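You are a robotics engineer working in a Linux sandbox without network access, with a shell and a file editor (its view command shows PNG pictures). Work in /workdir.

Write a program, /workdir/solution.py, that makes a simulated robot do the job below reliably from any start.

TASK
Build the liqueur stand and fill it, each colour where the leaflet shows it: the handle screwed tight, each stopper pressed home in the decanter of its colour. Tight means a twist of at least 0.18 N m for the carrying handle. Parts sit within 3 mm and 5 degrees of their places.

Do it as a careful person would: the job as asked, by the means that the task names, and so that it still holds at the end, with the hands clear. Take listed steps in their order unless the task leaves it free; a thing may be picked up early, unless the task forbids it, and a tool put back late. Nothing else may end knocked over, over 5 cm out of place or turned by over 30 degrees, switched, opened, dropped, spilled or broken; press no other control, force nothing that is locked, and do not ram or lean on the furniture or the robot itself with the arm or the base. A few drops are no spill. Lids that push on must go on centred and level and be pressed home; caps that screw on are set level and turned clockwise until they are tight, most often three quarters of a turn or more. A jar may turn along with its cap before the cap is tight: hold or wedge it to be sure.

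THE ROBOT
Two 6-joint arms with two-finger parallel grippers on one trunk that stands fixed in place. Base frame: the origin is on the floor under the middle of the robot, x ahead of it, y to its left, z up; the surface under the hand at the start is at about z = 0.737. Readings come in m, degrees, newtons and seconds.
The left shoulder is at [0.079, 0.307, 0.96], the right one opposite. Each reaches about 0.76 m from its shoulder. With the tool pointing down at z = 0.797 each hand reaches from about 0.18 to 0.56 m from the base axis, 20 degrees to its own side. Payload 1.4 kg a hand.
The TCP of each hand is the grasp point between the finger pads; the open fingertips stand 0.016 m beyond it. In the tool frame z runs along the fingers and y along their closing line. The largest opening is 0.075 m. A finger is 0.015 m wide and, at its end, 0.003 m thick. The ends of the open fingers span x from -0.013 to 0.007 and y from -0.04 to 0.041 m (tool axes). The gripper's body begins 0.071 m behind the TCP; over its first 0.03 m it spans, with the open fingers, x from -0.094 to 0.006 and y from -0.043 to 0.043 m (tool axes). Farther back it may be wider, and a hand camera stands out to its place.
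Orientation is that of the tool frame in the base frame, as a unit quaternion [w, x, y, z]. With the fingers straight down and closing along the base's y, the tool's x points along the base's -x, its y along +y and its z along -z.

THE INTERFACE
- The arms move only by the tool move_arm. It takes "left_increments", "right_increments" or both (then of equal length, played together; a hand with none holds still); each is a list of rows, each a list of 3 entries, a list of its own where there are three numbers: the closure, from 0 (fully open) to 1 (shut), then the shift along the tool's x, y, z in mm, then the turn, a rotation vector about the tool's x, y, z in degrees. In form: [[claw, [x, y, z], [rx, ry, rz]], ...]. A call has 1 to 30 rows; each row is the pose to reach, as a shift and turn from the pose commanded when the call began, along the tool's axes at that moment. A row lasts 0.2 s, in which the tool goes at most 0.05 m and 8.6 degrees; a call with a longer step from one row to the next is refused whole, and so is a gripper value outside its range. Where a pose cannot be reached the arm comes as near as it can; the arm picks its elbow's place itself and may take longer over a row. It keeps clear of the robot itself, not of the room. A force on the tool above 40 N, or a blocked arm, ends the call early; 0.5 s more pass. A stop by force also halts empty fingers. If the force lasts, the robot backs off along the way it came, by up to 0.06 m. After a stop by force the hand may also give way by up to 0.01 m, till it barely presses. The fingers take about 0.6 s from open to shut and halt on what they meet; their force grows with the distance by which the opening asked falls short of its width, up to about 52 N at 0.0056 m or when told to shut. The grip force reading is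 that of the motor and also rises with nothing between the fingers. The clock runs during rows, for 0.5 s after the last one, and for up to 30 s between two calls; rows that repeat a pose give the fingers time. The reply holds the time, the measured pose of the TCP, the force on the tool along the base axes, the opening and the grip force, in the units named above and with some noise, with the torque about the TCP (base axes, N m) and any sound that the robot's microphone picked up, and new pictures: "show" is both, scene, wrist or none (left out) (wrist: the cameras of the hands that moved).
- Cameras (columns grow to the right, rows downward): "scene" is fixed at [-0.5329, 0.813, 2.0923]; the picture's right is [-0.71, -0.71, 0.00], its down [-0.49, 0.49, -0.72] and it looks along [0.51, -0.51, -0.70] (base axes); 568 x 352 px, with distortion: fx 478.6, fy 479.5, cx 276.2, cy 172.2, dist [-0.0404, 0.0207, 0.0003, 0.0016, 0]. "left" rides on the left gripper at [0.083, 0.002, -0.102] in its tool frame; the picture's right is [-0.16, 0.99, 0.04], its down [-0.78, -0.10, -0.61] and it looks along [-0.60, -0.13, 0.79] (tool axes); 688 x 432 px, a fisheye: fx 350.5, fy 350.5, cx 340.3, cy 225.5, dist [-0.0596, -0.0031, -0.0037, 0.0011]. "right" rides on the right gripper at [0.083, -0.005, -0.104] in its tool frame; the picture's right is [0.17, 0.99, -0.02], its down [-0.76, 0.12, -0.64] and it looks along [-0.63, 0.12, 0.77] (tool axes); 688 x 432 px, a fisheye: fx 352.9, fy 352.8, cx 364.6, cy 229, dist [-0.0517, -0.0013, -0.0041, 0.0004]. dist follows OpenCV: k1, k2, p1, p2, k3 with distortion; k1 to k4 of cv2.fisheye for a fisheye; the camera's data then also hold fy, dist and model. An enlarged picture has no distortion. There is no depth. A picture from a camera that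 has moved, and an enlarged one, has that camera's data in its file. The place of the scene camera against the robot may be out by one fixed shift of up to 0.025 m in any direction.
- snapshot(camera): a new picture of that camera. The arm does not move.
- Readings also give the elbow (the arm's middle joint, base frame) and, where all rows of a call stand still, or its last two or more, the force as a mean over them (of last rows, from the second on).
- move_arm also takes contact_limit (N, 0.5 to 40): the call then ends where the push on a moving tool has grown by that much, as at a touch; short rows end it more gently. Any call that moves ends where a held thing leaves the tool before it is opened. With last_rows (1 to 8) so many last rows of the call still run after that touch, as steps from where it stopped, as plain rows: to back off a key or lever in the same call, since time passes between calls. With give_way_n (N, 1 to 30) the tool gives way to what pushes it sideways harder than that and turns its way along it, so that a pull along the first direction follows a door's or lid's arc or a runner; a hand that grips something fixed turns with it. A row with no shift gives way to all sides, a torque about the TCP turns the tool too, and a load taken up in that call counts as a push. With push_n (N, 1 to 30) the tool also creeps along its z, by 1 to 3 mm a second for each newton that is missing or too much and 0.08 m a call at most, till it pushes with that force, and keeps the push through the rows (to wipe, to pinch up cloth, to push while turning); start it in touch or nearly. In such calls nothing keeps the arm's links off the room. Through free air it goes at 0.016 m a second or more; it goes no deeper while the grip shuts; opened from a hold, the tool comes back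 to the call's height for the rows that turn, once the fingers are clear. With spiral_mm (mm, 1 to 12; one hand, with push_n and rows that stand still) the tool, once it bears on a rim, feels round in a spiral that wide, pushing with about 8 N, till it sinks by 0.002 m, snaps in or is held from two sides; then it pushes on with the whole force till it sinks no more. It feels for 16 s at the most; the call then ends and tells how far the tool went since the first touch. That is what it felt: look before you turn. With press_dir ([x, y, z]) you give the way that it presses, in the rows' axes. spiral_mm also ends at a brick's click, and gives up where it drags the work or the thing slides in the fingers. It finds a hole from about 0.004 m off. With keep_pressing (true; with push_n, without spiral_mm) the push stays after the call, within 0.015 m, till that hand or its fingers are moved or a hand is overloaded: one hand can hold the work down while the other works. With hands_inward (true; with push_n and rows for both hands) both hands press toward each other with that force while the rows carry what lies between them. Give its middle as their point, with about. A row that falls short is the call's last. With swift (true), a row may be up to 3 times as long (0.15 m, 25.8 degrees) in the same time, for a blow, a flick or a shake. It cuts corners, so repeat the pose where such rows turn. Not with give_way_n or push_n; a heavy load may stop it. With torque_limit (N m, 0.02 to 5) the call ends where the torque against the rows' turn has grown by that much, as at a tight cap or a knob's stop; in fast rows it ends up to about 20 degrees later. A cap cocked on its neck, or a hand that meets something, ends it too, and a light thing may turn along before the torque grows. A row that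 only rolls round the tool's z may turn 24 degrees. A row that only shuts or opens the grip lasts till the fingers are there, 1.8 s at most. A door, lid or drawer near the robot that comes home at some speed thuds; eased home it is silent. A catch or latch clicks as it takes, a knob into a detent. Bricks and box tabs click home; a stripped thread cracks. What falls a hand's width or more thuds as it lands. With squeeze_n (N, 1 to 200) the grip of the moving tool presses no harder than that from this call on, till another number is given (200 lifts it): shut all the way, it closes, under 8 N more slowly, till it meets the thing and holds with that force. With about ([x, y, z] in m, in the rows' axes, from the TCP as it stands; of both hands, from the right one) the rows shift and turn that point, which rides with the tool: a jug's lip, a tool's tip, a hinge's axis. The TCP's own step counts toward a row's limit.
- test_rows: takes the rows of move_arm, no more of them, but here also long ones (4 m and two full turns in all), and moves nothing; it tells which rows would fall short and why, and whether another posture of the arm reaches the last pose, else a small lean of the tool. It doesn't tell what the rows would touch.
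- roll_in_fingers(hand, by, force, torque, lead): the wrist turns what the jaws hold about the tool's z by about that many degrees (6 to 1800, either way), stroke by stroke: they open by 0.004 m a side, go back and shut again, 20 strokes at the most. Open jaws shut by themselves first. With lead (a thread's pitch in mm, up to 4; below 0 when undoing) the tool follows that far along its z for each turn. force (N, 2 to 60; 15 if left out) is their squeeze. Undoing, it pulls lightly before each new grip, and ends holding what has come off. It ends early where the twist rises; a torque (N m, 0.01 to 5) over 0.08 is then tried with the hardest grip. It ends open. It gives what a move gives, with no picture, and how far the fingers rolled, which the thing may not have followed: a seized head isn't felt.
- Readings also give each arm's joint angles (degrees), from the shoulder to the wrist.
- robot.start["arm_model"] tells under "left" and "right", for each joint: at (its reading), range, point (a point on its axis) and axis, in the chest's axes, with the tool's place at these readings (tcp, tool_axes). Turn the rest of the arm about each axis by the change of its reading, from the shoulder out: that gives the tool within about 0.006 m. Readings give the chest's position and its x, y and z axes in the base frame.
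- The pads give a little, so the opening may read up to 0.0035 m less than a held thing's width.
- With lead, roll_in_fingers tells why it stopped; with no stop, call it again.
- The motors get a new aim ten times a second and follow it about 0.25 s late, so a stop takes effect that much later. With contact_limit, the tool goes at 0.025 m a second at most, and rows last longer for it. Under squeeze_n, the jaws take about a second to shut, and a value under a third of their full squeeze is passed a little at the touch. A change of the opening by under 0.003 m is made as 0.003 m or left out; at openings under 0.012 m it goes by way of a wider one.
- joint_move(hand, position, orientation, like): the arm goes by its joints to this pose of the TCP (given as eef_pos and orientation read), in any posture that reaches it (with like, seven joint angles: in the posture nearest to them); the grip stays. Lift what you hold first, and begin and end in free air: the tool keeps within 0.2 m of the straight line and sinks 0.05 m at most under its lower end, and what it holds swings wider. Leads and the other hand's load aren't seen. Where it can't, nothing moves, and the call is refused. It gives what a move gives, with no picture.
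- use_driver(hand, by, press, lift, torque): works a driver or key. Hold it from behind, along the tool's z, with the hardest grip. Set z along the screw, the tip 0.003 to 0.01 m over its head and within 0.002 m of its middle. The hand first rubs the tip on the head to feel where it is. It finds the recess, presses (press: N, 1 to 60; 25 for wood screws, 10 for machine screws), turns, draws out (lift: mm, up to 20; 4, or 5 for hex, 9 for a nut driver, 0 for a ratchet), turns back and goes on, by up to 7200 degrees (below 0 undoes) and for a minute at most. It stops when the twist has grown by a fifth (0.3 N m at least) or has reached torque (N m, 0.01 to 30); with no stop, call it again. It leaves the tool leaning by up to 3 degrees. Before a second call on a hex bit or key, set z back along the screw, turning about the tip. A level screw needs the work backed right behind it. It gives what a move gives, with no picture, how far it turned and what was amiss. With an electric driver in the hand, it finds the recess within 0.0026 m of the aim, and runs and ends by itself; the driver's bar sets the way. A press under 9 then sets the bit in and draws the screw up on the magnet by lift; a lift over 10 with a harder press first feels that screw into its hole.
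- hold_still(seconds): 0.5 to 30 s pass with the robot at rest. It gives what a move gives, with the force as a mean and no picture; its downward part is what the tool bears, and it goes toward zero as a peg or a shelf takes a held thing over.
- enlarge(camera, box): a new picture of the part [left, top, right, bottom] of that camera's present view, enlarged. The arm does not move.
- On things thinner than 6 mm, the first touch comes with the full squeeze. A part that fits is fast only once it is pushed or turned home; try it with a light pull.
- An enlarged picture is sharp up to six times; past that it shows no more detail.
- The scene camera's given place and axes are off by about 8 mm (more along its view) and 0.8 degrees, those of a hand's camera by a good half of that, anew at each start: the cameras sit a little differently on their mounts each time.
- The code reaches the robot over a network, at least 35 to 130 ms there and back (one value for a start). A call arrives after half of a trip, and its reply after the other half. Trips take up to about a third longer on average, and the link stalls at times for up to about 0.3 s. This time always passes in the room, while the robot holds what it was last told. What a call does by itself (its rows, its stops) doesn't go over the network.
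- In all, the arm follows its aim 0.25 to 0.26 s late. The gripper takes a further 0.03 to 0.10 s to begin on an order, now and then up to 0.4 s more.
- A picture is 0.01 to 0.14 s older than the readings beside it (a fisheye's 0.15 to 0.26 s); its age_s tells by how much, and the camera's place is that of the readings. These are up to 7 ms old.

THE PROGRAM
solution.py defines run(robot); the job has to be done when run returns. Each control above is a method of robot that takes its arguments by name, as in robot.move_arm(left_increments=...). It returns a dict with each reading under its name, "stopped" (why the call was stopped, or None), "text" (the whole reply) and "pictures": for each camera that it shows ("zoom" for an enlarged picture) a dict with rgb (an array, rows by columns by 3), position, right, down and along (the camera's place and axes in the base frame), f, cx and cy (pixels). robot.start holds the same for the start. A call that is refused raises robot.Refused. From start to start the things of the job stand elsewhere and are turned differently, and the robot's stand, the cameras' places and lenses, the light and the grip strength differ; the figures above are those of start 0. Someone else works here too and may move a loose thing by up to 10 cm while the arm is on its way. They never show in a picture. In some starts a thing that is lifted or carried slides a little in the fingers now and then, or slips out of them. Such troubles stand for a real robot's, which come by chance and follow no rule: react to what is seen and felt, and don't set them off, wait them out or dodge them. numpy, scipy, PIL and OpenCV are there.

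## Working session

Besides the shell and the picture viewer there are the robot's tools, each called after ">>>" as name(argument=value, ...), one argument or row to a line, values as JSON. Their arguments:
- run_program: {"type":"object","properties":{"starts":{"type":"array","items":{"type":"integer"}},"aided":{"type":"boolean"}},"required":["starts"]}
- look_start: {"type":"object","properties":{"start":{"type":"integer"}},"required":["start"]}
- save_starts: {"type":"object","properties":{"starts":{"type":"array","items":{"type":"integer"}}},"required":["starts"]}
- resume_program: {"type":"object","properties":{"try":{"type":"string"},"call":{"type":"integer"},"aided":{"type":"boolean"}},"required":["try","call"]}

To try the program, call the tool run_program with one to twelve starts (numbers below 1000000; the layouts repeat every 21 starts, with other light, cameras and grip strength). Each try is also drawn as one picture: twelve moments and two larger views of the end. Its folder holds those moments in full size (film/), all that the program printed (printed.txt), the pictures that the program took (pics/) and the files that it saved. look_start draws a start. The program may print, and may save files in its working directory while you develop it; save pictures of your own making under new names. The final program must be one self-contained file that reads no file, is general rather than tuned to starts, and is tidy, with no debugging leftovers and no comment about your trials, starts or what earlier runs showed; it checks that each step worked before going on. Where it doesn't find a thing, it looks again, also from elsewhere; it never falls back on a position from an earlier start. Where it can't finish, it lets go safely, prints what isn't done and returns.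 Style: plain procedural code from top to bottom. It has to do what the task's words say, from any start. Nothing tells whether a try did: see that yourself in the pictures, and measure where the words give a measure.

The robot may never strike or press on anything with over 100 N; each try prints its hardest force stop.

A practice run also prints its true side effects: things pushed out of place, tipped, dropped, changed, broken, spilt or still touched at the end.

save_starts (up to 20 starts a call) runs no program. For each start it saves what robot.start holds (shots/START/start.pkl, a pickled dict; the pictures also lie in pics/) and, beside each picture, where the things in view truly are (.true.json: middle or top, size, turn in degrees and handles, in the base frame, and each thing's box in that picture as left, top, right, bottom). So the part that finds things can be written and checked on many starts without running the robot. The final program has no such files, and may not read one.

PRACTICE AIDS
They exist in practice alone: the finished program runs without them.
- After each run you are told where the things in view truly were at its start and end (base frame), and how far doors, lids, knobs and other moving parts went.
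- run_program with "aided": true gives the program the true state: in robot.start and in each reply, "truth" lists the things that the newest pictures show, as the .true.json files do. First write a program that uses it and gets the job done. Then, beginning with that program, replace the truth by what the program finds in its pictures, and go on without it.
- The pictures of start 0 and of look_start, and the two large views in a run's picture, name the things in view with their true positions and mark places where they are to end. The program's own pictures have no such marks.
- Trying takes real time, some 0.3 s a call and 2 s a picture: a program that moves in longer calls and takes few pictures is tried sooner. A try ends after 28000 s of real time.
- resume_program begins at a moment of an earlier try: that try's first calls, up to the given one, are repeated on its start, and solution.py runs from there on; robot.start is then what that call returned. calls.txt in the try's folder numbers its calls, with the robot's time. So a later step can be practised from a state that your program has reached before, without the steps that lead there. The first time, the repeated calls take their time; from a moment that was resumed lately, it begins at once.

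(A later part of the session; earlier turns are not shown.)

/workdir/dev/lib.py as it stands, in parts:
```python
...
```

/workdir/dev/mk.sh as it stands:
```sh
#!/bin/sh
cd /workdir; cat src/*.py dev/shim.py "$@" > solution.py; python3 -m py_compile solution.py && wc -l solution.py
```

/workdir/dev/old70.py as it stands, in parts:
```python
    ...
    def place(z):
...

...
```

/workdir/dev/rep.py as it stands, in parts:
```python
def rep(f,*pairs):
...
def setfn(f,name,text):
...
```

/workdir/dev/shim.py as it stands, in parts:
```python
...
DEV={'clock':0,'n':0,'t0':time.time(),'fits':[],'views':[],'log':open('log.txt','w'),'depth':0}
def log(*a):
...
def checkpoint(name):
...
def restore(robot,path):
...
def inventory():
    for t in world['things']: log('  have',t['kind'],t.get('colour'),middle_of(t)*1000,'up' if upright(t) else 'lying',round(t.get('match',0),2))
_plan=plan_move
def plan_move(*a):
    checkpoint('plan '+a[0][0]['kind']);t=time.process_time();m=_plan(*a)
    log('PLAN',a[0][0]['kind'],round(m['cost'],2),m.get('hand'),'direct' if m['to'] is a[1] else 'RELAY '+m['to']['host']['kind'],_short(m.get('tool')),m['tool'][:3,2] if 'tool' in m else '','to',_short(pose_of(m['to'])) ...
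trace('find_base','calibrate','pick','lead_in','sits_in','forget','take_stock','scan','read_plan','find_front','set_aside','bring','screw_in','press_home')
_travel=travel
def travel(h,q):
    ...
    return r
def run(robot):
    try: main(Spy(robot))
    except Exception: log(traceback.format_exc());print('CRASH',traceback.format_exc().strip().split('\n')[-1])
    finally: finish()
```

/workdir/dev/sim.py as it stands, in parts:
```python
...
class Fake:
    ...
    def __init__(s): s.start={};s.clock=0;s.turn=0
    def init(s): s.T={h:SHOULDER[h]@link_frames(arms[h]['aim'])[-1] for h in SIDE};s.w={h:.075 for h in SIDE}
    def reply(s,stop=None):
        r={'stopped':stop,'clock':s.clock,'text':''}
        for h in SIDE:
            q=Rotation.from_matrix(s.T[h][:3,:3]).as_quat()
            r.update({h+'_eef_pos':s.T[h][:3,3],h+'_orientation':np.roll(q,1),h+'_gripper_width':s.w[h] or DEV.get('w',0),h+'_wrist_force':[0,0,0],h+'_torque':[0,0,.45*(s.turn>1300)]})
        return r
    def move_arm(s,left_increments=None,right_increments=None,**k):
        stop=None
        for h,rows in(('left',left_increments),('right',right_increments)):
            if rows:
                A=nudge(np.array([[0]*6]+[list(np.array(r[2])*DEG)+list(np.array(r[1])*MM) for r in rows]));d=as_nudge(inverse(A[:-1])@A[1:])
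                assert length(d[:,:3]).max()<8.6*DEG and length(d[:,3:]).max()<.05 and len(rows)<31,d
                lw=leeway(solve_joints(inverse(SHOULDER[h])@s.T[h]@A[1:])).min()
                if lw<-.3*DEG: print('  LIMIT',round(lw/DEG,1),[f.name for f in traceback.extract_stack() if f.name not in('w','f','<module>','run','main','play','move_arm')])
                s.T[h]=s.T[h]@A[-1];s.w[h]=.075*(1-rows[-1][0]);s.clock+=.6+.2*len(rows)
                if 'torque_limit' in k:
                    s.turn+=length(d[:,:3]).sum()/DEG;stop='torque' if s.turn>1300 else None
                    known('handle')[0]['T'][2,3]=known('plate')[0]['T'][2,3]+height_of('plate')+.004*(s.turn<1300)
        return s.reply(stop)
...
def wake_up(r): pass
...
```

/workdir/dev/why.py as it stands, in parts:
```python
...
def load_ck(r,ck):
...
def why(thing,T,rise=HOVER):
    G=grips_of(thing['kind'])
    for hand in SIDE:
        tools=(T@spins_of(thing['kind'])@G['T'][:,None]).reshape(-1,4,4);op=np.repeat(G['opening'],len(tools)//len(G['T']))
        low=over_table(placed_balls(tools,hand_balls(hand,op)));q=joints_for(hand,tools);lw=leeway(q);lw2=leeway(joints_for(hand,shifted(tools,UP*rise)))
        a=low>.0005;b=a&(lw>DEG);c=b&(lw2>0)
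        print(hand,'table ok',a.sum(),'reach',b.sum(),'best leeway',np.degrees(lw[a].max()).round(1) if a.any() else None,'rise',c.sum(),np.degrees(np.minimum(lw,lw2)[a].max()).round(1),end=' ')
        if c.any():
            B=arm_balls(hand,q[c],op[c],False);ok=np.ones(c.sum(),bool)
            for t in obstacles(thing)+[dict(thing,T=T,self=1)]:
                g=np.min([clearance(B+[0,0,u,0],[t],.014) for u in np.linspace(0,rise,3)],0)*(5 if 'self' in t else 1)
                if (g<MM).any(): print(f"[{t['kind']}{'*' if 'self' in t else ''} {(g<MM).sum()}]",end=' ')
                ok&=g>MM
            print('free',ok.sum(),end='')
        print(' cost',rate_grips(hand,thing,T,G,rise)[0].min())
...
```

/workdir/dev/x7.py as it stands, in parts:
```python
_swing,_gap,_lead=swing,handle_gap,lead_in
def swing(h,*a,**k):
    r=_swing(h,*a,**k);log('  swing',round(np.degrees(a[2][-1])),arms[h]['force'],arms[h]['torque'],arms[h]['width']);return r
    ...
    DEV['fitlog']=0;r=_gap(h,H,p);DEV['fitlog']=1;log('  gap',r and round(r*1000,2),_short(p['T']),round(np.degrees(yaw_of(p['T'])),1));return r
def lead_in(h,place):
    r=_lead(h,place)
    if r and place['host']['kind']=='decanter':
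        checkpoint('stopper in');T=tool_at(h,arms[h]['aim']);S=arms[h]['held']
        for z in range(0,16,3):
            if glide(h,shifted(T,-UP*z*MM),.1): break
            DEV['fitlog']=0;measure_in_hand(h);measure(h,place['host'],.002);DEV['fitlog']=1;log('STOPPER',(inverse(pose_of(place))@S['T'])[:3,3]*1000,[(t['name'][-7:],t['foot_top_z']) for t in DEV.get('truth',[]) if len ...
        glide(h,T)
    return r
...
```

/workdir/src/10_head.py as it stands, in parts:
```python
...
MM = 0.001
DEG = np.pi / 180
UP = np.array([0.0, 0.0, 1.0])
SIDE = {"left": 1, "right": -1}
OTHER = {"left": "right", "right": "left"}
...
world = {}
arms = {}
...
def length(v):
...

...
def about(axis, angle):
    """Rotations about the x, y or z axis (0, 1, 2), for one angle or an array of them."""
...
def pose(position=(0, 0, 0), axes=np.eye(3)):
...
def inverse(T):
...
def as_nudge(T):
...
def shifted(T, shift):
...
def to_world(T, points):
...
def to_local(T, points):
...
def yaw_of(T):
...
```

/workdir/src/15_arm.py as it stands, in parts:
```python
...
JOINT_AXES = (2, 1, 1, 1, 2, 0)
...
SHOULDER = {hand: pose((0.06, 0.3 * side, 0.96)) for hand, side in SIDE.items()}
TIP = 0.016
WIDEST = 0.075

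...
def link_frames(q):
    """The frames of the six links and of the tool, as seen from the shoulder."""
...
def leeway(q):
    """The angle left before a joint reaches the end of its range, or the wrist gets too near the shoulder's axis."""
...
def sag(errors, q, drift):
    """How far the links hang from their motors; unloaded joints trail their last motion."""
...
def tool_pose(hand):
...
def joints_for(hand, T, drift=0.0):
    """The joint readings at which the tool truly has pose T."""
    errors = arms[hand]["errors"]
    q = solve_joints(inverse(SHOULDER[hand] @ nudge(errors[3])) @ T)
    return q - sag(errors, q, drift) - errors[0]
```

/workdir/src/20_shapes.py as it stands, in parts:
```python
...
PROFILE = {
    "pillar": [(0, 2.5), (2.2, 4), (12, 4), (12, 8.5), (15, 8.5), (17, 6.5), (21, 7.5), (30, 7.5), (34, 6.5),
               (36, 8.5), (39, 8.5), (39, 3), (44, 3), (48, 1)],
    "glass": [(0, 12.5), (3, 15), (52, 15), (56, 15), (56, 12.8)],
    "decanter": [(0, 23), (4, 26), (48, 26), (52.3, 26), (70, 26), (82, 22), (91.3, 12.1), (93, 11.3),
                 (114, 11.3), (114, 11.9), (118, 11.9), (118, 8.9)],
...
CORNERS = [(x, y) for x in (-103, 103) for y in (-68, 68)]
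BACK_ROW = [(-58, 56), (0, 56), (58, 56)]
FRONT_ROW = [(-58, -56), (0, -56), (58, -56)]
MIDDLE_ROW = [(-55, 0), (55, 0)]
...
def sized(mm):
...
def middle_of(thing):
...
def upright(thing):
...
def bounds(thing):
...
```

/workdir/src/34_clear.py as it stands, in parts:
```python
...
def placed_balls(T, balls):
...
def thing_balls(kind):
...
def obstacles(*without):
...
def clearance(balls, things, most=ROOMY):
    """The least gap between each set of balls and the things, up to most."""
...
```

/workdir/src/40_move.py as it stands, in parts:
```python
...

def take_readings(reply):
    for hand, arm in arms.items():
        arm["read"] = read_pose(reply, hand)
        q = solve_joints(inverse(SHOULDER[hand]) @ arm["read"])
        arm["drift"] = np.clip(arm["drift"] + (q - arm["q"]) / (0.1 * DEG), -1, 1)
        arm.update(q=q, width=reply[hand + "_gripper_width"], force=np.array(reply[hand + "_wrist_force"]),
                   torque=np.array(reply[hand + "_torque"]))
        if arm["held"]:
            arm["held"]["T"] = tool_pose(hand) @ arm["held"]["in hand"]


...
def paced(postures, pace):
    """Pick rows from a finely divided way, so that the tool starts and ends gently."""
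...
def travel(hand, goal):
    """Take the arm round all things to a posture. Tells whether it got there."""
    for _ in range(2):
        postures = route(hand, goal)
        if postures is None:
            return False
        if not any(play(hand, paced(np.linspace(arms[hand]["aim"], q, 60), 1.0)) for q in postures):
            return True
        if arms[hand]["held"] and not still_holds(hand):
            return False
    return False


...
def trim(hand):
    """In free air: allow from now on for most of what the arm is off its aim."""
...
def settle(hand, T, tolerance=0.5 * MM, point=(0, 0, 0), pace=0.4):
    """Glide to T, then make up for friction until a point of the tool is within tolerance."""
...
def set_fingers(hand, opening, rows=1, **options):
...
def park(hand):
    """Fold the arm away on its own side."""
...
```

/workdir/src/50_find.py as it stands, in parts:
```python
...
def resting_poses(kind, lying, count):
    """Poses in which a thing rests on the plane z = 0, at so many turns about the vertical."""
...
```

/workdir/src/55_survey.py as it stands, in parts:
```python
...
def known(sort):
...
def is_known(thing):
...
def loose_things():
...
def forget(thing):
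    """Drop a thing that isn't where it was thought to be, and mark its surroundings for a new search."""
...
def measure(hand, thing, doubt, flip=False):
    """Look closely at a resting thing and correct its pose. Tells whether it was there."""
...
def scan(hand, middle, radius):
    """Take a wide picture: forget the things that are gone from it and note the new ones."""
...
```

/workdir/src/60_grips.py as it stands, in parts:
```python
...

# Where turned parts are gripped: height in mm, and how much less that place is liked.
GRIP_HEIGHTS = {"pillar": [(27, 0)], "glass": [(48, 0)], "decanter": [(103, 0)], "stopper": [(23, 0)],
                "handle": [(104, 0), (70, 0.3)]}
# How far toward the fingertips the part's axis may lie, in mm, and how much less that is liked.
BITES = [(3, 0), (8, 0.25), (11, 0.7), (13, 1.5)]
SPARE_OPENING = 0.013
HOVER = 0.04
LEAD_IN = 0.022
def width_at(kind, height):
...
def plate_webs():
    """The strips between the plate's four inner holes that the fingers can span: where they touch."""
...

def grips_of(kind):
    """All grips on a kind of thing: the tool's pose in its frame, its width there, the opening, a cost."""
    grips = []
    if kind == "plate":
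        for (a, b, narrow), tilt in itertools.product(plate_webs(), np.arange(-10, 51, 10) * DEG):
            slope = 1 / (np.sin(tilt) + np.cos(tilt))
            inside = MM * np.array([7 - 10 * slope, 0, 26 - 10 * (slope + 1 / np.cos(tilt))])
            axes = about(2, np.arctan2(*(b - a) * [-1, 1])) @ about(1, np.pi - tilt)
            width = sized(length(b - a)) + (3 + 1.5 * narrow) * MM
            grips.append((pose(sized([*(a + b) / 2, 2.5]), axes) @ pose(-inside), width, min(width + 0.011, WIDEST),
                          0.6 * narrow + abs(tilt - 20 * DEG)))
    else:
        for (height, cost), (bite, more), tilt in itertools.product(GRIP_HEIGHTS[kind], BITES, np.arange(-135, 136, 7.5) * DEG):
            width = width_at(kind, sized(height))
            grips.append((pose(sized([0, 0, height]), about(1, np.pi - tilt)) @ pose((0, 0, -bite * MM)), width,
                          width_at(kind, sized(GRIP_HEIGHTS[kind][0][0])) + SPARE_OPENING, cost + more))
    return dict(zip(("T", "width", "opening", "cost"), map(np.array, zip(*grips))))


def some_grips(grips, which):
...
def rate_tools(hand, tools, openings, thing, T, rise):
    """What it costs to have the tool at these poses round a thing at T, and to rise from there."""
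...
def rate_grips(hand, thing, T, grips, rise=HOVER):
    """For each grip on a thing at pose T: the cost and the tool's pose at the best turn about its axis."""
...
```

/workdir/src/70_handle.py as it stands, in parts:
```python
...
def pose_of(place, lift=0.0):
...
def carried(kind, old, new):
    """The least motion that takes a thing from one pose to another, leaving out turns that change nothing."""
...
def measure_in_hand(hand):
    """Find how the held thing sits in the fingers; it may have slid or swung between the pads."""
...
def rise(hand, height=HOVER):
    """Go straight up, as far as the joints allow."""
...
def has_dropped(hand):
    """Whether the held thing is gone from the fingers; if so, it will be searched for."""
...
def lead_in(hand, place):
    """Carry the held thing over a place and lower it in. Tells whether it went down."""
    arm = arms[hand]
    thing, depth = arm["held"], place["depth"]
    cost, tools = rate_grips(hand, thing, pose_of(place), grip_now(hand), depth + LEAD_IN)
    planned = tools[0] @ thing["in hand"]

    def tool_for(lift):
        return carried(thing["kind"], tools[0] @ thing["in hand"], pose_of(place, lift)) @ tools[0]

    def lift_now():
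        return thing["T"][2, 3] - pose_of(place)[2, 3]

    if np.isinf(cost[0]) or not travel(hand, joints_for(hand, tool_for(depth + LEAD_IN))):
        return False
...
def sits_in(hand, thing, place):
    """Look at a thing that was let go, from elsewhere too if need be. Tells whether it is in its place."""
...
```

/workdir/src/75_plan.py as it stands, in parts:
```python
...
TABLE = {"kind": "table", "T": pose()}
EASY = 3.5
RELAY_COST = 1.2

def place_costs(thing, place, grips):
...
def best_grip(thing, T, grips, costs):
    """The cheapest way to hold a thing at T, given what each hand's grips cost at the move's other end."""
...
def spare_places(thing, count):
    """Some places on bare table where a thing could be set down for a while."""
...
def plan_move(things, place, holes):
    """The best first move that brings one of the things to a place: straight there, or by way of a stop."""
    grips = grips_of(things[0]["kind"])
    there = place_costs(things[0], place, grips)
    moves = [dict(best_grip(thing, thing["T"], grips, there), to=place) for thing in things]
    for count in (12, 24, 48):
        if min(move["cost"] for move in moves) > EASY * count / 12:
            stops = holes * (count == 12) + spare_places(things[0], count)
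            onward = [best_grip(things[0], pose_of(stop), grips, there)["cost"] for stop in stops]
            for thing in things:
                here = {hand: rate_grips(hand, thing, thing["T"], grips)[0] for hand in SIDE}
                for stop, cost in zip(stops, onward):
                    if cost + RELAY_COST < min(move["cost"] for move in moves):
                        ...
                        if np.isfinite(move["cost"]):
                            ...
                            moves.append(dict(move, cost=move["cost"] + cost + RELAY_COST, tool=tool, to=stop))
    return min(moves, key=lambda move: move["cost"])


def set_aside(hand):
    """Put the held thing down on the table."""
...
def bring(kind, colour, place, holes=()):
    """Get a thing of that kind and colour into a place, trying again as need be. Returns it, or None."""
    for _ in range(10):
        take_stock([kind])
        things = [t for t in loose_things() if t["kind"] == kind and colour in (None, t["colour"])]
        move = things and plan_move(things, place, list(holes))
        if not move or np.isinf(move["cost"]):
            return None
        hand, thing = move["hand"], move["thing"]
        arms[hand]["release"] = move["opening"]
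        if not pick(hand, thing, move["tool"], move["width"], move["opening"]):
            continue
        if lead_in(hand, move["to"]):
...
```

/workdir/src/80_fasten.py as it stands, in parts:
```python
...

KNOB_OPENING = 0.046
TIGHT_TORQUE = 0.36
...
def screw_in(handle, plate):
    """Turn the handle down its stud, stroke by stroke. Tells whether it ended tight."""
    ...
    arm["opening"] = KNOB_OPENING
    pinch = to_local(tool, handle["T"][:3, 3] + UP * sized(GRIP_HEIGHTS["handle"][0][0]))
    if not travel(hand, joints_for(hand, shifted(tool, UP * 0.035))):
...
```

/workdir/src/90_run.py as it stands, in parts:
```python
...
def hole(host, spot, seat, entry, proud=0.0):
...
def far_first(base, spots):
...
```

```bash
cd /workdir/dev && python3 - <<'E'
from rep import *
rep('15_arm.py','''TIP = 0.016
''','''JOINT_STIFFNESS = np.array([290, 290, 290, 13, 13, 13])
TIP = 0.016
''','''    return q - sag(errors, q, drift) - errors[0]
''','''    return q - sag(errors, q, drift) - errors[0]


def pushing_down(q, force):
    """The posture to aim at so that the tool, held up in posture q, pushes straight down with that force."""
    frames = link_frames(q)
    moments = [np.cross(frames[-1][..., :3, 3] - frame[..., :3, 3], -UP * force) * frame[..., :3, axis]
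               for frame, axis in zip(frames, JOINT_AXES)]
    return q + np.stack(moments, axis=-2).sum(-1) / JOINT_STIFFNESS
''')
rep('40_move.py','''def take_readings(reply):
''','''def take_readings(reply):
    world["snaps"] = world.get("snaps", 0) + ("snap" in reply.get("text", ""))
''','''        if postures is None:
            return False
''','''        if postures is None:
            return False
        trim(hand)
''')
rep('60_grips.py','''# Where turned parts are gripped: height in mm, and how much less that place is liked.
GRIP_HEIGHTS = {"pillar": [(27, 0)], "glass": [(48, 0)], "decanter": [(103, 0)], "stopper": [(23, 0)],
                "handle": [(104, 0), (70, 0.3)]}
''','''# Where turned parts are gripped: the height and how much wider the fingers open, in mm, and how much less that is liked.
GRIP_PLACES = {"pillar": [(27, 13, 0), (27, 7, 1), (33, 9, 1.2)],
               "glass": [(48, 13, 0), (48, 6, 1), (52, 8, 1), (30, 8, 1.5)],
               "decanter": [(103, 13, 0), (108, 7, 1), (60, 10, 1.5)],
               "stopper": [(23, 13, 0), (23, 6, 1), (7, 8, 1.5)],
               "handle": [(104, 13, 0), (70, 34, 0.3), (108, 6, 1), (70, 10, 1), (45, 10, 1)]}
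''','''SPARE_OPENING = 0.013
''','','''def grips_of(kind):
    """All grips on a kind of thing: the tool's pose in its frame, its width there, the opening, a cost."""
''','''def grips_of(kind, awkward=False):
    """The grips on a kind of thing: the tool's pose in its frame, its width there, the opening, a cost."""
''','''        for (height, cost), (bite, more), tilt in itertools.product(GRIP_HEIGHTS[kind], BITES, np.arange(-135, 136, 7.5) * DEG):
            width = width_at(kind, sized(height))
            grips.append((pose(sized([0, 0, height]), about(1, np.pi - tilt)) @ pose((0, 0, -bite * MM)), width,
                          width_at(kind, sized(GRIP_HEIGHTS[kind][0][0])) + SPARE_OPENING, cost + more))
''','''        places = [place for place in GRIP_PLACES[kind] if awkward or place[2] < 1]
        for (height, spare, cost), (bite, more), tilt in itertools.product(places, BITES, np.arange(-135, 136, 7.5) * DEG):
            width = width_at(kind, sized(height))
            grips.append((pose(sized([0, 0, height]), about(1, np.pi - tilt)) @ pose((0, 0, -bite * MM)), width,
                          width + spare * MM, cost + more))
''')
s=open('/workdir/src/80_fasten.py').read().replace('GRIP_HEIGHTS["handle"][0][0]','KNOB_HEIGHT').replace('KNOB_OPENING = 0.046','KNOB_HEIGHT = 104\nKNOB_OPENING = 0.046')
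s+='''# ---------------------------------------------------------------- pressing a stopper home

FIRM_PUSH = 31


def pressing_grip(stopper):
    """The grip on a stopper from which a push straight down bends the wrist least."""
    grips, moves = grips_of("stopper"), []
    for hand in SIDE:
        cost, tools = rate_grips(hand, stopper, stopper["T"], grips)
        q = joints_for(hand, tools)
        aims = pushing_down(q, FIRM_PUSH)
        cost += grips["cost"] + 5 * length(aims - q) + 20 * np.maximum(2 * DEG - leeway(aims), 0)
        i = np.argmin(cost + 0.2 * world["chance"].random(len(cost)))
        moves.append(dict(some_grips(grips, i), cost=cost[i], hand=hand, thing=stopper, tool=tools[i]))
    return min(moves, key=lambda move: move["cost"])


def push_down(hand):
    """Push down ever harder with what the hand grips. Tells whether it snapped in or bore a firm push."""
    arm, snaps = arms[hand], world["snaps"]
    start, home = arm["aim"], False
    for force in range(4, 50, 3):
        aim = pushing_down(start, force)
        if home or leeway(aim) < 0 or play(hand, np.linspace(arm["aim"], aim, 3)[1:]):
            break
        home = world["snaps"] > snaps or arm["force"][2] > FIRM_PUSH
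    play(hand, paced(np.linspace(arm["aim"], start, 20), 0.4))
    return home


def press_home(stopper, place):
    """Take a stopper that sits in its decanter from above and press it home. Tells whether that worked."""
    for _ in range(4):
        move = pressing_grip(stopper)
        if np.isfinite(move["cost"]) and is_known(stopper) and grasp(move):
            home = push_down(move["hand"])
            set_fingers(move["hand"], move["opening"], 2)
            rise(move["hand"])
            if sits_in(move["hand"], stopper, place) and home:
                return True
    return False


'''
open('/workdir/src/80_fasten.py','w').write(s)
setfn('70_handle.py','pick','''
def grasp(move):
    """Go to a thing, see where it is now, and shut the fingers on it. Tells whether they hold it."""
    hand, thing, tool, width, opening = (move[key] for key in ("hand", "thing", "tool", "width", "opening"))
    arm, planned = arms[hand], thing["T"]
    park(OTHER[hand])
    arm["opening"] = arm["release"] = opening
    if not travel(hand, joints_for(hand, shifted(tool, UP * HOVER))):
        return False
    scan(hand, middle_of(thing), 0.16)
    if not (is_known(thing) and measure(hand, thing, 10 * MM, flip=True)):
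        forget(thing)
        return False
    goal = carried(thing["kind"], planned, thing["T"]) @ tool
    if length(as_nudge(inverse(tool) @ goal) / np.repeat([0.4, 0.02], 3)) > 1:
        return False
    if np.isinf(rate_tools(hand, goal[None], np.array([opening]), thing, thing["T"], 0.02)[0]):
        return False
    reached = settle(hand, shifted(goal, UP * HOVER), 2.5 * MM) and settle(hand, shifted(goal, UP * 3 * MM), 2.5 * MM)
    if reached and measure(hand, thing, 2 * MM):
        goal = carried(thing["kind"], planned, thing["T"]) @ tool
    if reached and settle(hand, goal, 0.7 * MM):
        play(hand, [arm["aim"]] * 4, [width + 4 * MM, width, 0, 0])
        if -7 * MM < arm["width"] - width < 4 * MM:
            return True
        set_fingers(hand, opening, 2)
    rise(hand)
    return False


def pick(move):
    """Take a thing and lift it. Tells whether it is held."""
    hand, thing = move["hand"], move["thing"]
    if not grasp(move):
        return False
    arms[hand]["held"], thing["in hand"] = thing, inverse(tool_pose(hand)) @ thing["T"]
    rise(hand)
    if not has_dropped(hand):
        measure_in_hand(hand)
    return bool(arms[hand]["held"])
''')
rep('70_handle.py','''    planned = tools[0] @ thing["in hand"]
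''','')
rep('75_plan.py','''        arms[hand]["release"] = move["opening"]
        if not pick(hand, thing, move["tool"], move["width"], move["opening"]):
''','''        if not pick(move):
''')
setfn('75_plan.py','plan_move','''
def cheapest(moves):
    return min(moves, key=lambda move: move["cost"], default={"cost": np.inf})


def moves_to(thing, stops, grips):
    """The best move of a thing to each of some places that it can reach."""
    rated = {hand: rate_grips(hand, thing, thing["T"], grips) for hand in SIDE}
    grips, costs = dict(grips, index=np.arange(len(grips["T"]))), {hand: rated[hand][0] for hand in SIDE}
    moves = [dict(best_grip(thing, pose_of(stop), grips, costs), to=stop) for stop in stops]
    return [dict(move, tool=rated[move["hand"]][1][move["index"]]) for move in moves if np.isfinite(move["cost"])]


def plan_move(things, place, holes, whim):
    """The best first move that brings one of the things to a place: straight there, or by way of a stop.

    Up to whim is added to each grip's cost by chance, so that a grip that failed isn't chosen for ever.
    """
    moves = []
    for awkward, count, good_enough in ((False, 12, 3.5), (True, 16, 7), (True, 40, 20)):
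        grips = grips_of(things[0]["kind"], awkward)
        grips["cost"] += whim * world["chance"].random(len(grips["cost"]))
        there = place_costs(things[0], place, grips)
        moves += [dict(best_grip(thing, thing["T"], grips, there), to=place) for thing in things]
        if cheapest(moves)["cost"] > good_enough:
            stops = [dict(stop, onward=RELAY_COST + best_grip(things[0], pose_of(stop), grips, there)["cost"])
                     for stop in holes + spare_places(things[0], count)]
            stops = [stop for stop in stops if stop["onward"] < cheapest(moves)["cost"]]
            moves += [dict(move, cost=move["cost"] + move["to"]["onward"])
                      for thing in things for move in moves_to(thing, stops, grips)]
        if cheapest(moves)["cost"] < good_enough + RELAY_COST:
            break
    return cheapest(moves)


def make_room(thing):
    """A move that takes away a loose neighbour that keeps the hands from a thing."""
    grips, all_things = grips_of(thing["kind"], True), world["things"]
    free = {hand: np.zeros(len(grips["T"])) for hand in SIDE}
    culprit = None
    for other in sorted(loose_things(), key=lambda t: length(middle_of(t) - middle_of(thing))):
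        if other is not thing and other["kind"] in PROFILE and np.isinf(best_grip(thing, thing["T"], grips, free)["cost"]):
            world["things"], culprit = [t for t in world["things"] if t is not other], other
    helps = culprit and np.isfinite(best_grip(thing, thing["T"], grips, free)["cost"])
    world["things"] = all_things
    if not helps:
        return cheapest([])
    stops = [stop for stop in spare_places(culprit, 30) if length(stop["at"][:3, 3] - middle_of(thing)) > 0.25]
    return cheapest(moves_to(culprit, stops, grips_of(culprit["kind"], True)))
''')
rep('75_plan.py','''EASY = 3.5
''','','''    for _ in range(10):
        take_stock''','''    for attempt in range(12):
        take_stock''','''        move = things and plan_move(things, place, list(holes))
        if not move or np.isinf(move["cost"]):
            return None
''','''        if not things:
            return None
        move = plan_move(things, place, list(holes), 0.3 * max(attempt - 1, 0))
        if np.isinf(move["cost"]):
            move = cheapest(make_room(thing) for thing in things)
        if np.isinf(move["cost"]):
            return None
''')
rep('80_fasten.py','''    return min(moves, key=lambda move: move["cost"])''','''    return cheapest(moves)''')
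rep('/workdir/dev/shim.py',"""    log('PLAN',a[0][0]['kind'],round""","""    if 'to' not in m: m['to']=a[1]
    log('PLAN',a[0][0]['kind'],round""","'press_home')","'press_home','make_room','push_down')")
E
cat > x8.py <<'E'
_play=play
def play(h,*a,**k):
    r=_play(h,*a,**k);A=arms[h]
    if sys._getframe(1).f_code.co_name=='push_down': log('  push',tool_pose(h)[:3,3]*1000,np.degrees(A['q']-A['aim']).round(1),A['force'],A['torque'])
    return r
def main(robot):
    restore(robot,'/workdir/runs/016_start13/ck_722.pkl');take_readings(robot.start)
    for d in known('decanter'):
        P=hole(d,(0,0),103,118,1.5)
        S=bring('stopper',d['colour'],P);print(bool(S),S and press_home(S,P),world['snaps'])
    park('left');park('right')
E
./mk.sh dev/x8.py
```

```text
2076 solution.py
```

>>> resume_program(
  try="016_start13",
  call=722,
)

```text
start 13: the program ran to its end; ended at 1073 s after 54 calls; force stops 0; side effects: none; picture: runs/021_start13/film.png
truly, at the start (base frame, m): liqueur stand base middle [0.459, -0.052, 0.779], turned -87.0 degrees; brass pillar middle [0.378, 0.288, 0.769], turned -135.0 degrees; brass pillar middle [0.337, -0.077, 0.769], turned -4.0 degrees; brass pillar middle [0.395, 0.157, 0.769], turned 170.0 degrees; brass pillar middle [0.307, -0.031, 0.769], turned -115.0 degrees; gallery plate middle [0.524, 0.226, 0.767], turned 85.0 degrees; opaline glass middle [0.505, -0.221, 0.773], turned -74.0 degrees; opaline glass middle [0.34, -0.32, 0.773], turned -25.0 degrees; opaline glass middle [0.613, -0.139, 0.773], turned -25.0 degrees; opaline glass middle [0.636, -0.229, 0.773], turned 162.0 degrees; opaline glass middle [0.382, -0.495, 0.773], turned 99.0 degrees; opaline glass middle [0.349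, -0.24, 0.773], turned 75.0 degrees; opaline decanter middle [0.681, -0.35, 0.807], turned -149.0 degrees; opaline decanter middle [0.624, 0.003, 0.807], turned -97.0 degrees; carrying handle middle [0.433, -0.356, 0.76], turned 138.0 degrees; stopper middle [0.381, 0.317, 0.755], turned -33.0 degrees
truly, at the end (base frame, m): liqueur stand base middle [0.459, -0.052, 0.779], turned -87.0 degrees; brass pillar middle [0.391, -0.166, 0.781], turned -66.0 degrees; brass pillar middle [0.527, 0.063, 0.781], turned -27.0 degrees; brass pillar middle [0.538, -0.159, 0.781], turned -134.0 degrees; gallery plate middle [0.459, -0.052, 0.799], turned 93.0 degrees; opaline glass middle [0.523, -0.111, 0.798], turned -67.0 degrees; opaline glass middle [0.521, -0.049, 0.798], turned -49.0 degrees; opaline glass middle [0.518, 0.014, 0.798], turned -20.0 degrees; opaline glass middle [0.399, -0.055, 0.798], turned 177.0 degrees; opaline glass middle [0.402, -0.118, 0.798], turned 4.0 degrees; opaline decanter middle [0.455, 0.007, 0.831], turned -168.0 degrees; opaline decanter middle [0.463, -0.112, 0.831], turned -70.0 degrees; carrying handle middle [0.459, -0.052, 0.866], turned -70.0 degrees; stopper middle [0.455, 0.007, 0.9], turned 56.0 degrees; stopper middle [0.271, 0.376, 0.755], turned 131.0 degrees; peg holder middle [0.323, 0.216, 0.755], turned -87.0 degrees
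False None 0
True True 1
```

```bash
cd /workdir/dev && grep "PLAN\|push\|REPLY\|<.*False\|TRAV" ../runs/021_start13/log.txt | cut -c1-200
```

```text
[ 722    0.0     4]  PLAN stopper inf None direct None  to [ 454.23 -108.16  883.47] cpu 4
[ 722    0.0     5]  PLAN stopper 2.1 left direct [361.55 315.5  766.37] [ 0.24  0.3  -0.93] to [447.93  12.2  882.51] cpu 0
[ 767 1060.8    80]  > push_down right
[ 768 1061.8    82]     push [447.26   9.7  911.35] [ 0.1 -0.2 -0.6 -0.7  0.1  0.3] [-7.  -5.1  2.1] [ 0.03 -0.05 -0.03]
[ 769 1062.7    85]     push [447.37   9.52 910.37] [-0.  -0.1 -1.1 -1.1  0.3  0.1] [-4.2 -2.7  6.9] [-0.03 -0.03  0.  ]
[ 770 1063.7    87]     push [446.86   9.31 909.75] [-0.1 -0.8 -0.4 -2.5  0.5  0.1] [-0.1 -0.2 10.6] [-0.08  0.03 -0.03]
[ 771 1064.7    89]   REPLY {} right joints allow a turn about the tool's z of: [140.0, -100.0] / heard: snap
[ 771 1064.7    89]     push [446.51   8.83 908.58] [-0.1 -1.  -0.6 -3.1  0.6  0.1] [-0.1  0.  12. ] [-0.14 -0.11 -0.03]
[ 772 1066.0    92]     push [446.09   8.79 911.86] [-0.  -0.  -0.   0.3  0.   0. ] [1.  1.9 0.3] [ 0.   -0.04  0.01]
[ 772 1066.0    92]  < push_down True cpu 0.0
```

```bash
cd /workdir/dev && sed -i "s/G=grips_of(thing\['kind'\])/G=grips_of(thing['kind'],True)/" why.py && OMP_NUM_THREADS=1 python3 - <<'E'
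from why import *
load_ck('016_13',722)
S=[t for t in known('stopper') if t['colour']=='blue'][0];why(S,S['T'])
R=known('rack')[0];print(to_local(R['T'],to_world(S['T'],np.outer([0,.008,.025,.04],UP)))*1000,bounds(R)*1000)
for d in known('decanter'): why(S,pose_of(hole(d,(0,0),103,118)))
print(len(spare_places(S,10)),(world['bare']>0).sum())
E
```

```text
left table ok 964 reach 435 best leeway 37.3 rise 435 35.9 [trunk 151] [rack 314] [stopper* 163] free 4 cost 3.7028325658010095
right table ok 963 reach 1 best leeway 18.5 rise 1 18.3 [trunk 1] free 0 cost inf
[[149.255  58.828  13.867]
 [154.142  52.495  13.801]
 [164.527  39.036  13.661]
 [173.69   27.161  13.538]] [[-150.368  -27.045    0.   ]
 [ 150.368   27.045   25.963]]
left table ok 12888 reach 1495 best leeway 57.8 rise 1322 57.8 [trunk 30] [base 29] [decanter 458] [glass 68] [plate 230] [glass 5] [glass 30] [handle 595] [glass 145] [decanter 318] [pillar 1] [stopper* 458] free 439 cost 0.4920074044445123
right table ok 12672 reach 3802 best leeway 50.6 rise 3337 49.3 [decanter 1161] [plate 9] [glass 33] [handle 494] [glass 20] [decanter 45] [stopper* 1161] free 1890 cost 0.3436482760678188
left table ok 12790 reach 3083 best leeway 57.2 rise 2485 54.7 [trunk 1] [plate 10] [rest 5] [glass 21] [handle 113] [glass 5] [decanter 865] [stopper* 865] free 1533 cost 0.36483566420952457
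right table ok 12672 reach 2644 best leeway 57.0 rise 2198 56.3 [base 17] [decanter 328] [glass 45] [plate 175] [glass 10] [glass 143] [glass 11] [handle 739] [glass 4] [decanter 776] [stopper* 776] free 947 cost 0.3761864975877501
10 305
```

```bash
cd /workdir/dev && OMP_NUM_THREADS=1 python3 - <<'E'
from why import *
load_ck('016_13',722)
S=[t for t in known('stopper') if t['colour']=='blue'][0]
G=grips_of('stopper',True);c,T=rate_grips('left',S,S['T'],G)
for i in np.flatnonzero(np.isfinite(c)): print(i,c[i],G['cost'][i],G['T'][i][:3,3]*1000,G['T'][i][:3,2],T[i][:3,2],G['opening'][i])
P=hole(known('decanter')[0],(0,0),103,118);there=place_costs(S,P,G)
st=spare_places(S,16)
for s in st: print(s['at'][:3,3],s['at'][:2,2],best_grip(S,pose_of(s),G,there)['cost'],[m['cost'] for m in moves_to(S,[s],G)])
E
```

```text
372 4.780604947571492 2.2 [9.526 0.    2.073] [-0.866  0.     0.5  ] [ 0.105  0.634 -0.766] 0.023217136852017622
409 3.9003979206786066 3.0 [11.258  0.     1.073] [-0.866  0.     0.5  ] [ 0.105  0.634 -0.766] 0.023217136852017622
410 3.7028325658010095 3.0 [12.01   0.     2.598] [-0.924  0.     0.383] [-0.091  0.676 -0.731] 0.023217136852017622
411 5.172420086359255 3.0 [12.557  0.     4.208] [-0.966  0.     0.259] [-0.2    0.613 -0.764] 0.023217136852017622
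[ 0.637 -0.44   0.76 ] [-0.866  0.5  ] 1.2979528012775496 []
[ 0.519 -0.46   0.76 ] [-1.  0.] 1.2979800857192947 []
[ 0.5   -0.509  0.76 ] [0. 1.] 1.2925473410621215 []
[ 0.519 -0.315  0.76 ] [-0.966  0.259] 1.2985192472444975 []
[ 0.486 -0.474  0.76 ] [0.707 0.707] 1.4780300593534275 []
[0.67  0.247 0.76 ] [ 0.5   -0.866] inf []
[0.759 0.325 0.76 ] [-0.966 -0.259] inf []
[ 0.52  -0.293  0.76 ] [ 0.5   -0.866] 1.5834648966780216 []
[ 0.517 -0.29   0.76 ] [-0.866  0.5  ] 1.4288956159144992 []
[ 0.579 -0.375  0.76 ] [-0.966  0.259] 1.2977524200014365 []
[ 0.484 -0.446  0.76 ] [-0.707 -0.707] 1.2989057227244443 []
[ 0.576 -0.416  0.76 ] [ 0.707 -0.707] inf []
[ 0.54  -0.447  0.76 ] [-0.5    0.866] 1.2980284662735542 []
[ 0.82  -0.473  0.76 ] [ 0.5   -0.866] inf []
[ 0.565 -0.231  0.76 ] [-0.259 -0.966] 1.299155796791206 []
[ 0.555 -0.231  0.76 ] [ 0.259 -0.966] 1.7369656410378527 []
```

```bash
cd /workdir/dev && python3 - <<'E'
from rep import *
setfn('75_plan.py','spare_places','''
def spare_places(thing, count):
    """Some places on bare table where a thing could be set down for a while."""
    kind, chance, cells = thing["kind"], world["chance"], world["cells"]
    taken = clearance(np.append(cells + UP * 0.01, 0 * cells[..., :1], axis=2)[..., None, :], obstacles()) < 0.035
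    cells = cells[cv2.erode(np.uint8((world["bare"] > 0) | taken), np.ones((3, 3), np.uint8), borderValue=0) > 0]
    places = []
    for _ in range(count):
        lying = kind in ("stopper", "pillar") or (kind != "plate" and not upright(thing) and chance.random() < 0.5)
        poses = shifted(resting_poses(kind, lying, 24)[chance.integers(24)], cells)
        room = clearance(placed_balls(poses, thing_balls(kind)), obstacles(thing))
        cost = length(cells[:, :2] - chance.normal((0.42, 0), (0.08, 0.25))) - 3 * room
        if (room > 0.015).any():
            places.append({"host": TABLE, "at": poses[np.argmin(cost + 9 * (room <= 0.015))], "depth": 0.0})
    return places
''')
E
OMP_NUM_THREADS=1 python3 - <<'E'
from why import *
load_ck('016_13',722)
S=[t for t in known('stopper') if t['colour']=='blue'][0]
P=hole(known('decanter')[0],(0,0),103,118)
t=time.time();m=plan_move([S],P,[],0);print(m['cost'],m.get('hand'),pose_of(m['to'])[:3,3],time.time()-t)
for r,n in(('016_13',722),('016_3',254)):
  load_ck(r,n);S=known('stopper')[0]
  st=spare_places(S,100);M=np.where(world['bare']>0,'.',np.where(world['bare']<0,'#',' '))
  for s in st: M[np.unravel_index(length(world['cells']-middle_of(dict(S,T=s['at']))).argmin(),M.shape)]='o'
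  print('\n'.join(''.join(r[::-1]) for r in M[::-1]))
H=known('handle')[0];t=time.time();m=plan_move([H],hole(known('plate')[0],(0,0),8.5,17.3),[],0);print(m['cost'],m.get('hand'),pose_of(m['to'])[:3,3],m['tool'],time.time()-t)
E
```

```text
13.532426627309274 left [0.42  0.333 0.76 ] 2.5493626594543457
                     .....               .. ..... #######   
                    ......                .......######     
                    .....                ........#####    ##
                 ........                .  .....###########
             ####..... ..                ........###########
           ######..... ..                .  .....###########
            #####........                ## .....###########
            #####....oo...##############.###.....###########
             ####.. ..........##..... ##.##......###########
             ####..  .. .#.o.#  ..#..##.o........###########
              ###..  # #####.###..###......o..... ###### ###
              ###.o ### #### #########oo..........###  #####
         ##    ##.. ## #####         #.o.o........### ######
          ####  #..  #######         #..oo. ......##       #
           #### #.  ## #####         ##.o..# .ooo.####      
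           ######..##  #####         #....#. .....### .#    
            #####..o#######o#        #.. #. ... ..###. .    
             #### .oo#...ooo#        #.#.##...# . ###       
             #### .##### ############## ##   ..#..##.. #    
              ### #       ####oo.#.oo.#### .......##.   #   
               ####        ##................#######        
               ### #####.......#####################        
                ################################# #         
                 ########## ################## ###          
                                   .............########    
                                   .............#######     
                                    ............##### #     
                  .                 ............#####       
                 ..                 .......  ...####        
                 ...            ###........##...###         
                ....       ###..........  ###...####        
                .....  ###. .  .oo. #.o.####....#####       
               #.o.............#######..####. ..######      
                ...o..  ..o...##      ######....#######     
               ## ... ###..##..#     #o##.# ....#######     
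              ##  ########.### #      ## .......#######     
              ##  #  #########.#      .## . .oo.#######     
             #### ##  ####o###.#      ## .......######      
             #### ##  ####.o...#      #. ...##..#####       
             ###  # ######ooooo##     # #.### ..###.        
             ####  #  ####oo.# ##     ##..## ## ###         
             ###. ###  ####.o#  ####.......### ####         
             ### #         #.... #.oooooooo#  ...#          
              ##.           . ##...o.............           
              ##..#####.......###....###########            
               #  ####  #######################             
                ###    ###### ##### ###########             
                      ####### ####.#   #######              
5.617870009678336 right [ 0.306 -0.181  0.765] [[-0.357  0.801  0.48   0.677]
 [ 0.905  0.425 -0.036 -0.327]
 [-0.233  0.421 -0.877  0.773]
 [ 0.     0.     0.     1.   ]] 4.405470609664917
```

```bash
cd /workdir/dev && cat >> ../src/90_run.py <<'E'
def build():
    """Go through the leaflet's steps. Returns the first one that could not be done, or None."""
    base, plan = get_bearings()
    if not plan:
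        return "finding the parts and reading the leaflet"

    corners = [hole(base, corner, 10.3, 22.3) for corner in far_first(base, CORNERS)]
    for i, corner in enumerate(corners):
        if not bring("pillar", None, corner, corners[i + 1:]):
            return "setting the pillars into the base"

    plate = bring("plate", None, hole(base, (0, 0), 49.5, 66.8))
    if not plate:
        return "laying the plate on the pillars"

    handle = bring("handle", None, hole(plate, (0, 0), 8.5, 17.3, proud=2))
    if not (handle and screw_in(handle, plate)):
        return "screwing the handle tight"

    for spot in far_first(base, BACK_ROW) + far_first(base, FRONT_ROW):
        if not bring("glass", plan[spot], hole(plate, spot, -27.2, 5)):
            return "putting the glasses in"

    decanters = []
    for spot in far_first(base, MIDDLE_ROW):
        decanters.append(bring("decanter", plan[spot], hole(plate, spot, -27.2, 5)))
        if not decanters[-1]:
            return "putting the decanters in"

    for decanter in decanters:
        neck = hole(decanter, (0, 0), 103, 118, proud=1.5)
        stopper = bring("stopper", decanter["colour"], neck)
        if not (stopper and press_home(stopper, neck)):
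            return "pressing the stoppers home"
    return None


def withdraw():
    """Put down whatever is still held and take both hands clear."""
    for hand in list(SIDE) * 2:
        if arms[hand]["held"]:
            set_aside(hand)
        park(hand)


def run(robot):
    wake_up(robot)
    try:
        undone = build()
    except robot.Refused as refusal:
        undone = f"the step in which the robot refused a call ({refusal})"
    withdraw()
    print(f"Not done: {undone}, and all that follows it." if undone else "The stand is built and filled.")
E
python3 - <<'E'
from rep import *
rep('/workdir/dev/shim.py','def run(robot):\n','_run=run\ndef run(robot):\n')
s=open('x7.py').read()
s=s[:s.index('def lead_in')].replace(',_lead=',"=").replace(',lead_in\n','\n')+'''
_gb,_play=get_bearings,play
def play(h,*a,**k):
    r=_play(h,*a,**k);A=arms[h]
    if sys._getframe(1).f_code.co_name=='push_down': log('  push',tool_pose(h)[:3,3]*1000,np.degrees(A['q']-A['aim']).round(1),A['force'],A['torque'])
    return r
def get_bearings():
    DEV['fitlog']=0;base,plan=_gb();inventory();log(plan);checkpoint('bearings');DEV['fitlog']=1
    return base,plan
def main(robot):
    _run(robot);checkpoint('end')
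    r=robot.snapshot(camera='scene');pickle.dump((robot.start.get('truth'),r.get('truth')),open('truth.pkl','wb'))
'''
open('x7.py','w').write(s)
rep('/workdir/dev/sim.py',"    def init(s):","    def snapshot(s,**k): return {}\n    def init(s):","    def move_arm(s,","    def move_arm(s,")
rep('/workdir/dev/sim.py',"'text':''}","'text':'snap'*(np.random.rand()<.2)}")
E
./mk.sh dev/x7.py; OMP_NUM_THREADS=1 python3 sim.py 016_3 016_8 016_13 015_7 015_16
```

```text
2135 solution.py
016_3 pil 1.2 | pil 1.3 | pil 1.4 | pil 1.1 | pla 1.2 | han>t 5.7 | han 1.6 | gla 1.0 | gla 1.1 | gla 1.0 | gla 1.2 | gla 1.0 | gla 0.9 | dec 1.1 | dec 0.4 | sto>t 3.2 | sto 1.6 | sto 1.5 | The stand is built and filled.
clock 686 cpu 12 /tmp/sim5019
016_8 pil 1.1 | pil 1.2 | pil 1.1 | pil 0.8 | pla 0.9 | han 1.8 | gla 0.8 | gla 0.9 | gla 1.1 | gla 0.8 | gla 1.0 | gla 1.0 | dec 2.6 | dec 1.1 | sto 1.3 | sto 2.2 | The stand is built and filled.
clock 678 cpu 6 /tmp/sim5019
016_13 pil 0.8 | pil 0.8 | pil 0.7 | pil 0.9 | pla 0.4 | han 1.4 | gla 0.8 | gla 1.0 |   LIMIT -2.8 ['build', 'bring', 'lead_in', 'travel', 'travel', '<genexpr>']
gla 1.0 | gla 0.7 | gla 0.7 | gla 1.0 | dec 0.7 | dec 0.7 | sto>t 9.8 | sto>t 9.6 | sto>t 9.9 | sto>t 10.9 | sto>t 11.6 | sto>t 13.0 | sto 3.1 | sto 2.1 | The stand is built and filled.
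clock 683 cpu 22 /tmp/sim5019
015_7 pil 1.4 | pil 1.1 | pil 1.0 | pil 1.1 | pla inf | Not done: laying the plate on the pillars, and all that follows it.
clock 103 cpu 2 /tmp/sim5019
015_16 pil 1.1 | pil 1.3 | pil 0.9 | pil 0.9 | pla 1.2 | han 1.4 | gla 2.0 | gla 5.5 | gla 1.8 | gla 0.9 | gla 0.9 | gla 1.2 | dec 0.6 | dec 0.5 | sto inf | Not done: pressing the stoppers home, and all that follows it.
clock 534 cpu 8 /tmp/sim5019
```

```bash
cd /workdir/dev && grep -A8 "PLAN stopper 9.8\|PLAN stopper 9.7" /tmp/sim5019/log.txt | head -12 | cut -c1-150; ls ../runs/015_start7/*.pkl ../runs/015_start16/*.pkl | xargs -n1 basename | xargs;  n=$(grep -o "bearings [0-9]*" ../runs/015_start7/log.txt | cut -d' ' -f2); python3 why.py 015_7 $n plate;  n=$(grep -o "bearings [0-9]*" ../runs/015_start16/log.txt | cut -d' ' -f2); python3 why.py 015_16 $n stopper; grep have ../runs/015_start7/log.txt | cut -c22-80 | paste - -
```

```text
[ 365  551.4    26]  PLAN stopper 9.77 left RELAY table [246.8  360.59 768.19] [-0.09  0.68 -0.73] to [410.   360.53 759.6 ] cpu 2
[ 365  551.4    26]  > pick dict
[ 368  562.4    26]  < pick False cpu 0.1
[ 368  562.4    26]  > take_stock (stopper)
[ 368  562.4    26]  < take_stock True cpu 0.0
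[ 368  562.4    29]  PLAN stopper 9.65 left RELAY table [246.8  360.59 768.19] [-0.09  0.68 -0.73] to [400.26 396.86 759.6 ] cpu 2
[ 368  562.4    29]  > pick dict
[ 369  563.6    29]  < pick False cpu 0.0
[ 369  563.6    29]  > take_stock (stopper)
ck_109.pkl fits.pkl ck_137.pkl fits.pkl
plate wood [0.564 0.181 0.77 ] [ 0.003 -0.001  1.   ]
left table ok 120 reach 56 best leeway 59.3 rise 54 58.7 [pillar 2] [rest 54] [plate* 6] free 0 cost 0.18388168170135397
right table ok 140 reach 2 best leeway 28.2 rise 2 27.2 [rest 2] free 0 cost 1.3876367383674526
stopper pink [ 0.428 -0.217  0.752] [-0.049  0.999 -0.   ]
left table ok 1297 reach 69 best leeway 46.3 rise 64 46.3 [trunk 12] [decanter 64] [stopper* 31] free 0 cost inf
right table ok 1297 reach 1089 best leeway 47.3 rise 1064 46.1 [base 29] [decanter 355] [glass 371] [decanter 34] [glass 165] [stopper* 257] free 207 cost 0.15259054952340712
stopper blue [ 0.719 -0.005  0.751] [-0.72   0.694 -0.003]
left table ok 1033 reach 0 best leeway -12.5 rise 0 -12.5  cost inf
right table ok 1033 reach 3 best leeway 11.5 rise 3 11.5 [base 2] [stopper* 3] free 0 cost inf
 have base None [ 558.48 -135.74  781.19] up 0	 have decanter blue [ 562.01 -336.97  807.87] up 0.6
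 have glass blue [ 506.25 -355.29  775.74] up 0.72	 have stopper pink [329.14 -54.24 761.26] lying 0.78
 have pillar brass [320.33  23.67 771.45] up 0.65	 have glass pink [ 750.28 -395.61  775.6 ] up 0.73
 have glass pink [ 691.27 -394.9   775.3 ] up 0.79	 have handle brass [ 574.48 -543.38  763.16] lying 0.72
 have plate wood [563.7  180.76 769.92] up 0.94	 have rack wood [360.89 174.26 760.34] up 0.83
 have stopper blue [287.62 276.86 760.61] lying 0.75	 have pillar brass [295.66  97.77 771.67] up 0.79
 have pillar brass [414.98 174.97 771.64] up 0.74	 have pillar brass [419.83 346.46 771.73] up 0.67
 have rest None [563.7  180.77 758.47] up 0	 have decanter pink [ 433.69 -566.03  808.86] up 0.53
 have leaflet wood [833.74 -25.61 881.27] up 0.88	 have glass pink [ 393.19 -249.41  775.54] up 0.81
 have glass blue [ 609.59 -448.62  775.99] up 0.81	 have glass blue [ 383.94 -375.34  775.83] up 0.82
```

```bash
cd /workdir/dev && OMP_NUM_THREADS=1 python3 - <<'E'
from why import *
load_ck('015_7',109)
P=known('plate')[0];B=known('base')[0];print(np.degrees([yaw_of(P['T']),yaw_of(B['T'])]))
H=hole(B,(0,0),49.5,66.8);why(P,pose_of(H),H['depth']+LEAD_IN)
G=grips_of('plate');c=place_costs(P,H,G)
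np.set_printoptions(precision=1)
for h in SIDE: print(h);print(np.hstack([rate_grips(h,P,P['T'],G)[0].reshape(-1,7),c[h].reshape(-1,7)]))
print([(a.round(),b.round()) for a,b,n in plate_webs()])
E
```

```text
Traceback (most recent call last):
  File "<stdin>", line 2, in <module>
  File "/workdir/dev/why.py", line 4, in load_ck
    run='/workdir/runs/'+r.replace('_','_start');w,a,n=pickle.load(open(f'{run}/ck_{ck}.pkl','rb'));world.clear();world.update(w);arms.update(a)
                                                                   ~~~~^^^^^^^^^^^^^^^^^^^^^^^^^^^
FileNotFoundError: [Errno 2] No such file or directory: '/workdir/runs/015_start7/ck_109.pkl'
```

```bash
cd /workdir/dev && OMP_NUM_THREADS=1 python3 - <<'E'
from why import *
load_ck('015_7',137)
P=known('plate')[0];B=known('base')[0];print(np.degrees([yaw_of(P['T']),yaw_of(B['T'])]))
H=hole(B,(0,0),49.5,66.8);why(P,pose_of(H),H['depth']+LEAD_IN)
G=grips_of('plate');c=place_costs(P,H,G)
np.set_printoptions(precision=1)
for h in SIDE: print(h);print(np.hstack([rate_grips(h,P,P['T'],G)[0].reshape(-1,7),c[h].reshape(-1,7)]))
print([(a.round(),b.round()) for a,b,n in plate_webs()])
E
```

```text
[103.069 147.853]
left table ok 140 reach 2 best leeway 24.7 rise 2 21.1 free 2 cost 1.4056414323274196
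right table ok 140 reach 48 best leeway 60.6 rise 24 60.6 [plate* 2] free 22 cost 0.20114102253842747
left
[[inf 0.4 0.5 0.6 0.3 0.6 inf inf inf inf inf inf inf inf]
 [inf 0.5 0.4 0.3 0.2 1.4 inf inf inf inf inf inf inf inf]
 [inf 0.5 0.4 0.3 0.2 1.4 inf inf inf inf inf inf inf inf]
 [inf 0.4 0.5 0.6 0.3 0.6 inf inf inf inf inf inf inf inf]
 [inf 0.4 0.4 0.3 0.2 0.4 inf inf inf inf inf inf inf 1.4]
 [inf inf inf 0.5 0.2 2.7 inf inf inf inf inf inf inf inf]
 [inf inf 0.4 0.2 0.3 inf inf inf inf inf inf inf inf inf]
 [inf inf inf 0.5 0.2 2.7 inf inf inf inf inf inf inf inf]
 [inf 0.4 0.4 0.3 0.2 0.4 inf inf inf inf inf inf inf 1.4]
 [inf inf 0.4 0.2 0.3 inf inf inf inf inf inf inf inf inf]]
right
[[inf inf inf inf inf inf inf inf inf inf inf inf inf inf]
 [inf inf inf inf inf inf inf inf inf 0.4 0.3 0.2 0.4 1.4]
 [inf inf inf inf inf inf inf inf inf 0.4 0.3 0.2 0.4 1.4]
 [inf inf inf inf inf inf inf inf inf inf inf inf inf inf]
 [inf inf inf inf inf inf 1.4 inf inf inf inf inf inf inf]
 [inf inf inf inf inf inf inf inf inf inf inf 0.2 0.4 inf]
 [inf inf inf inf inf inf inf inf inf inf 0.2 0.2 0.3 0.4]
 [inf inf inf inf inf inf inf inf inf inf inf 0.2 0.4 inf]
 [inf inf inf inf inf inf 1.4 inf inf inf inf inf inf inf]
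 [inf inf inf inf inf inf inf inf inf inf 0.2 0.2 0.3 0.4]]
[(array([-11.,  45.]), array([-36.,  19.])), (array([11., 45.]), array([36., 19.])), (array([-11., -45.]), array([-36., -19.])), (array([ 11., -45.]), array([ 36., -19.])), (array([-36.,  19.]), array([-11.,  45.])), (array([-36., -19.]), array([-11., -45.])), (array([-28.,   0.]), array([28.,  0.])), (array([36., 19.]), array([11., 45.])), (array([ 36., -19.]), array([ 11., -45.])), (array([28.,  0.]), array([-28.,   0.]))]
```

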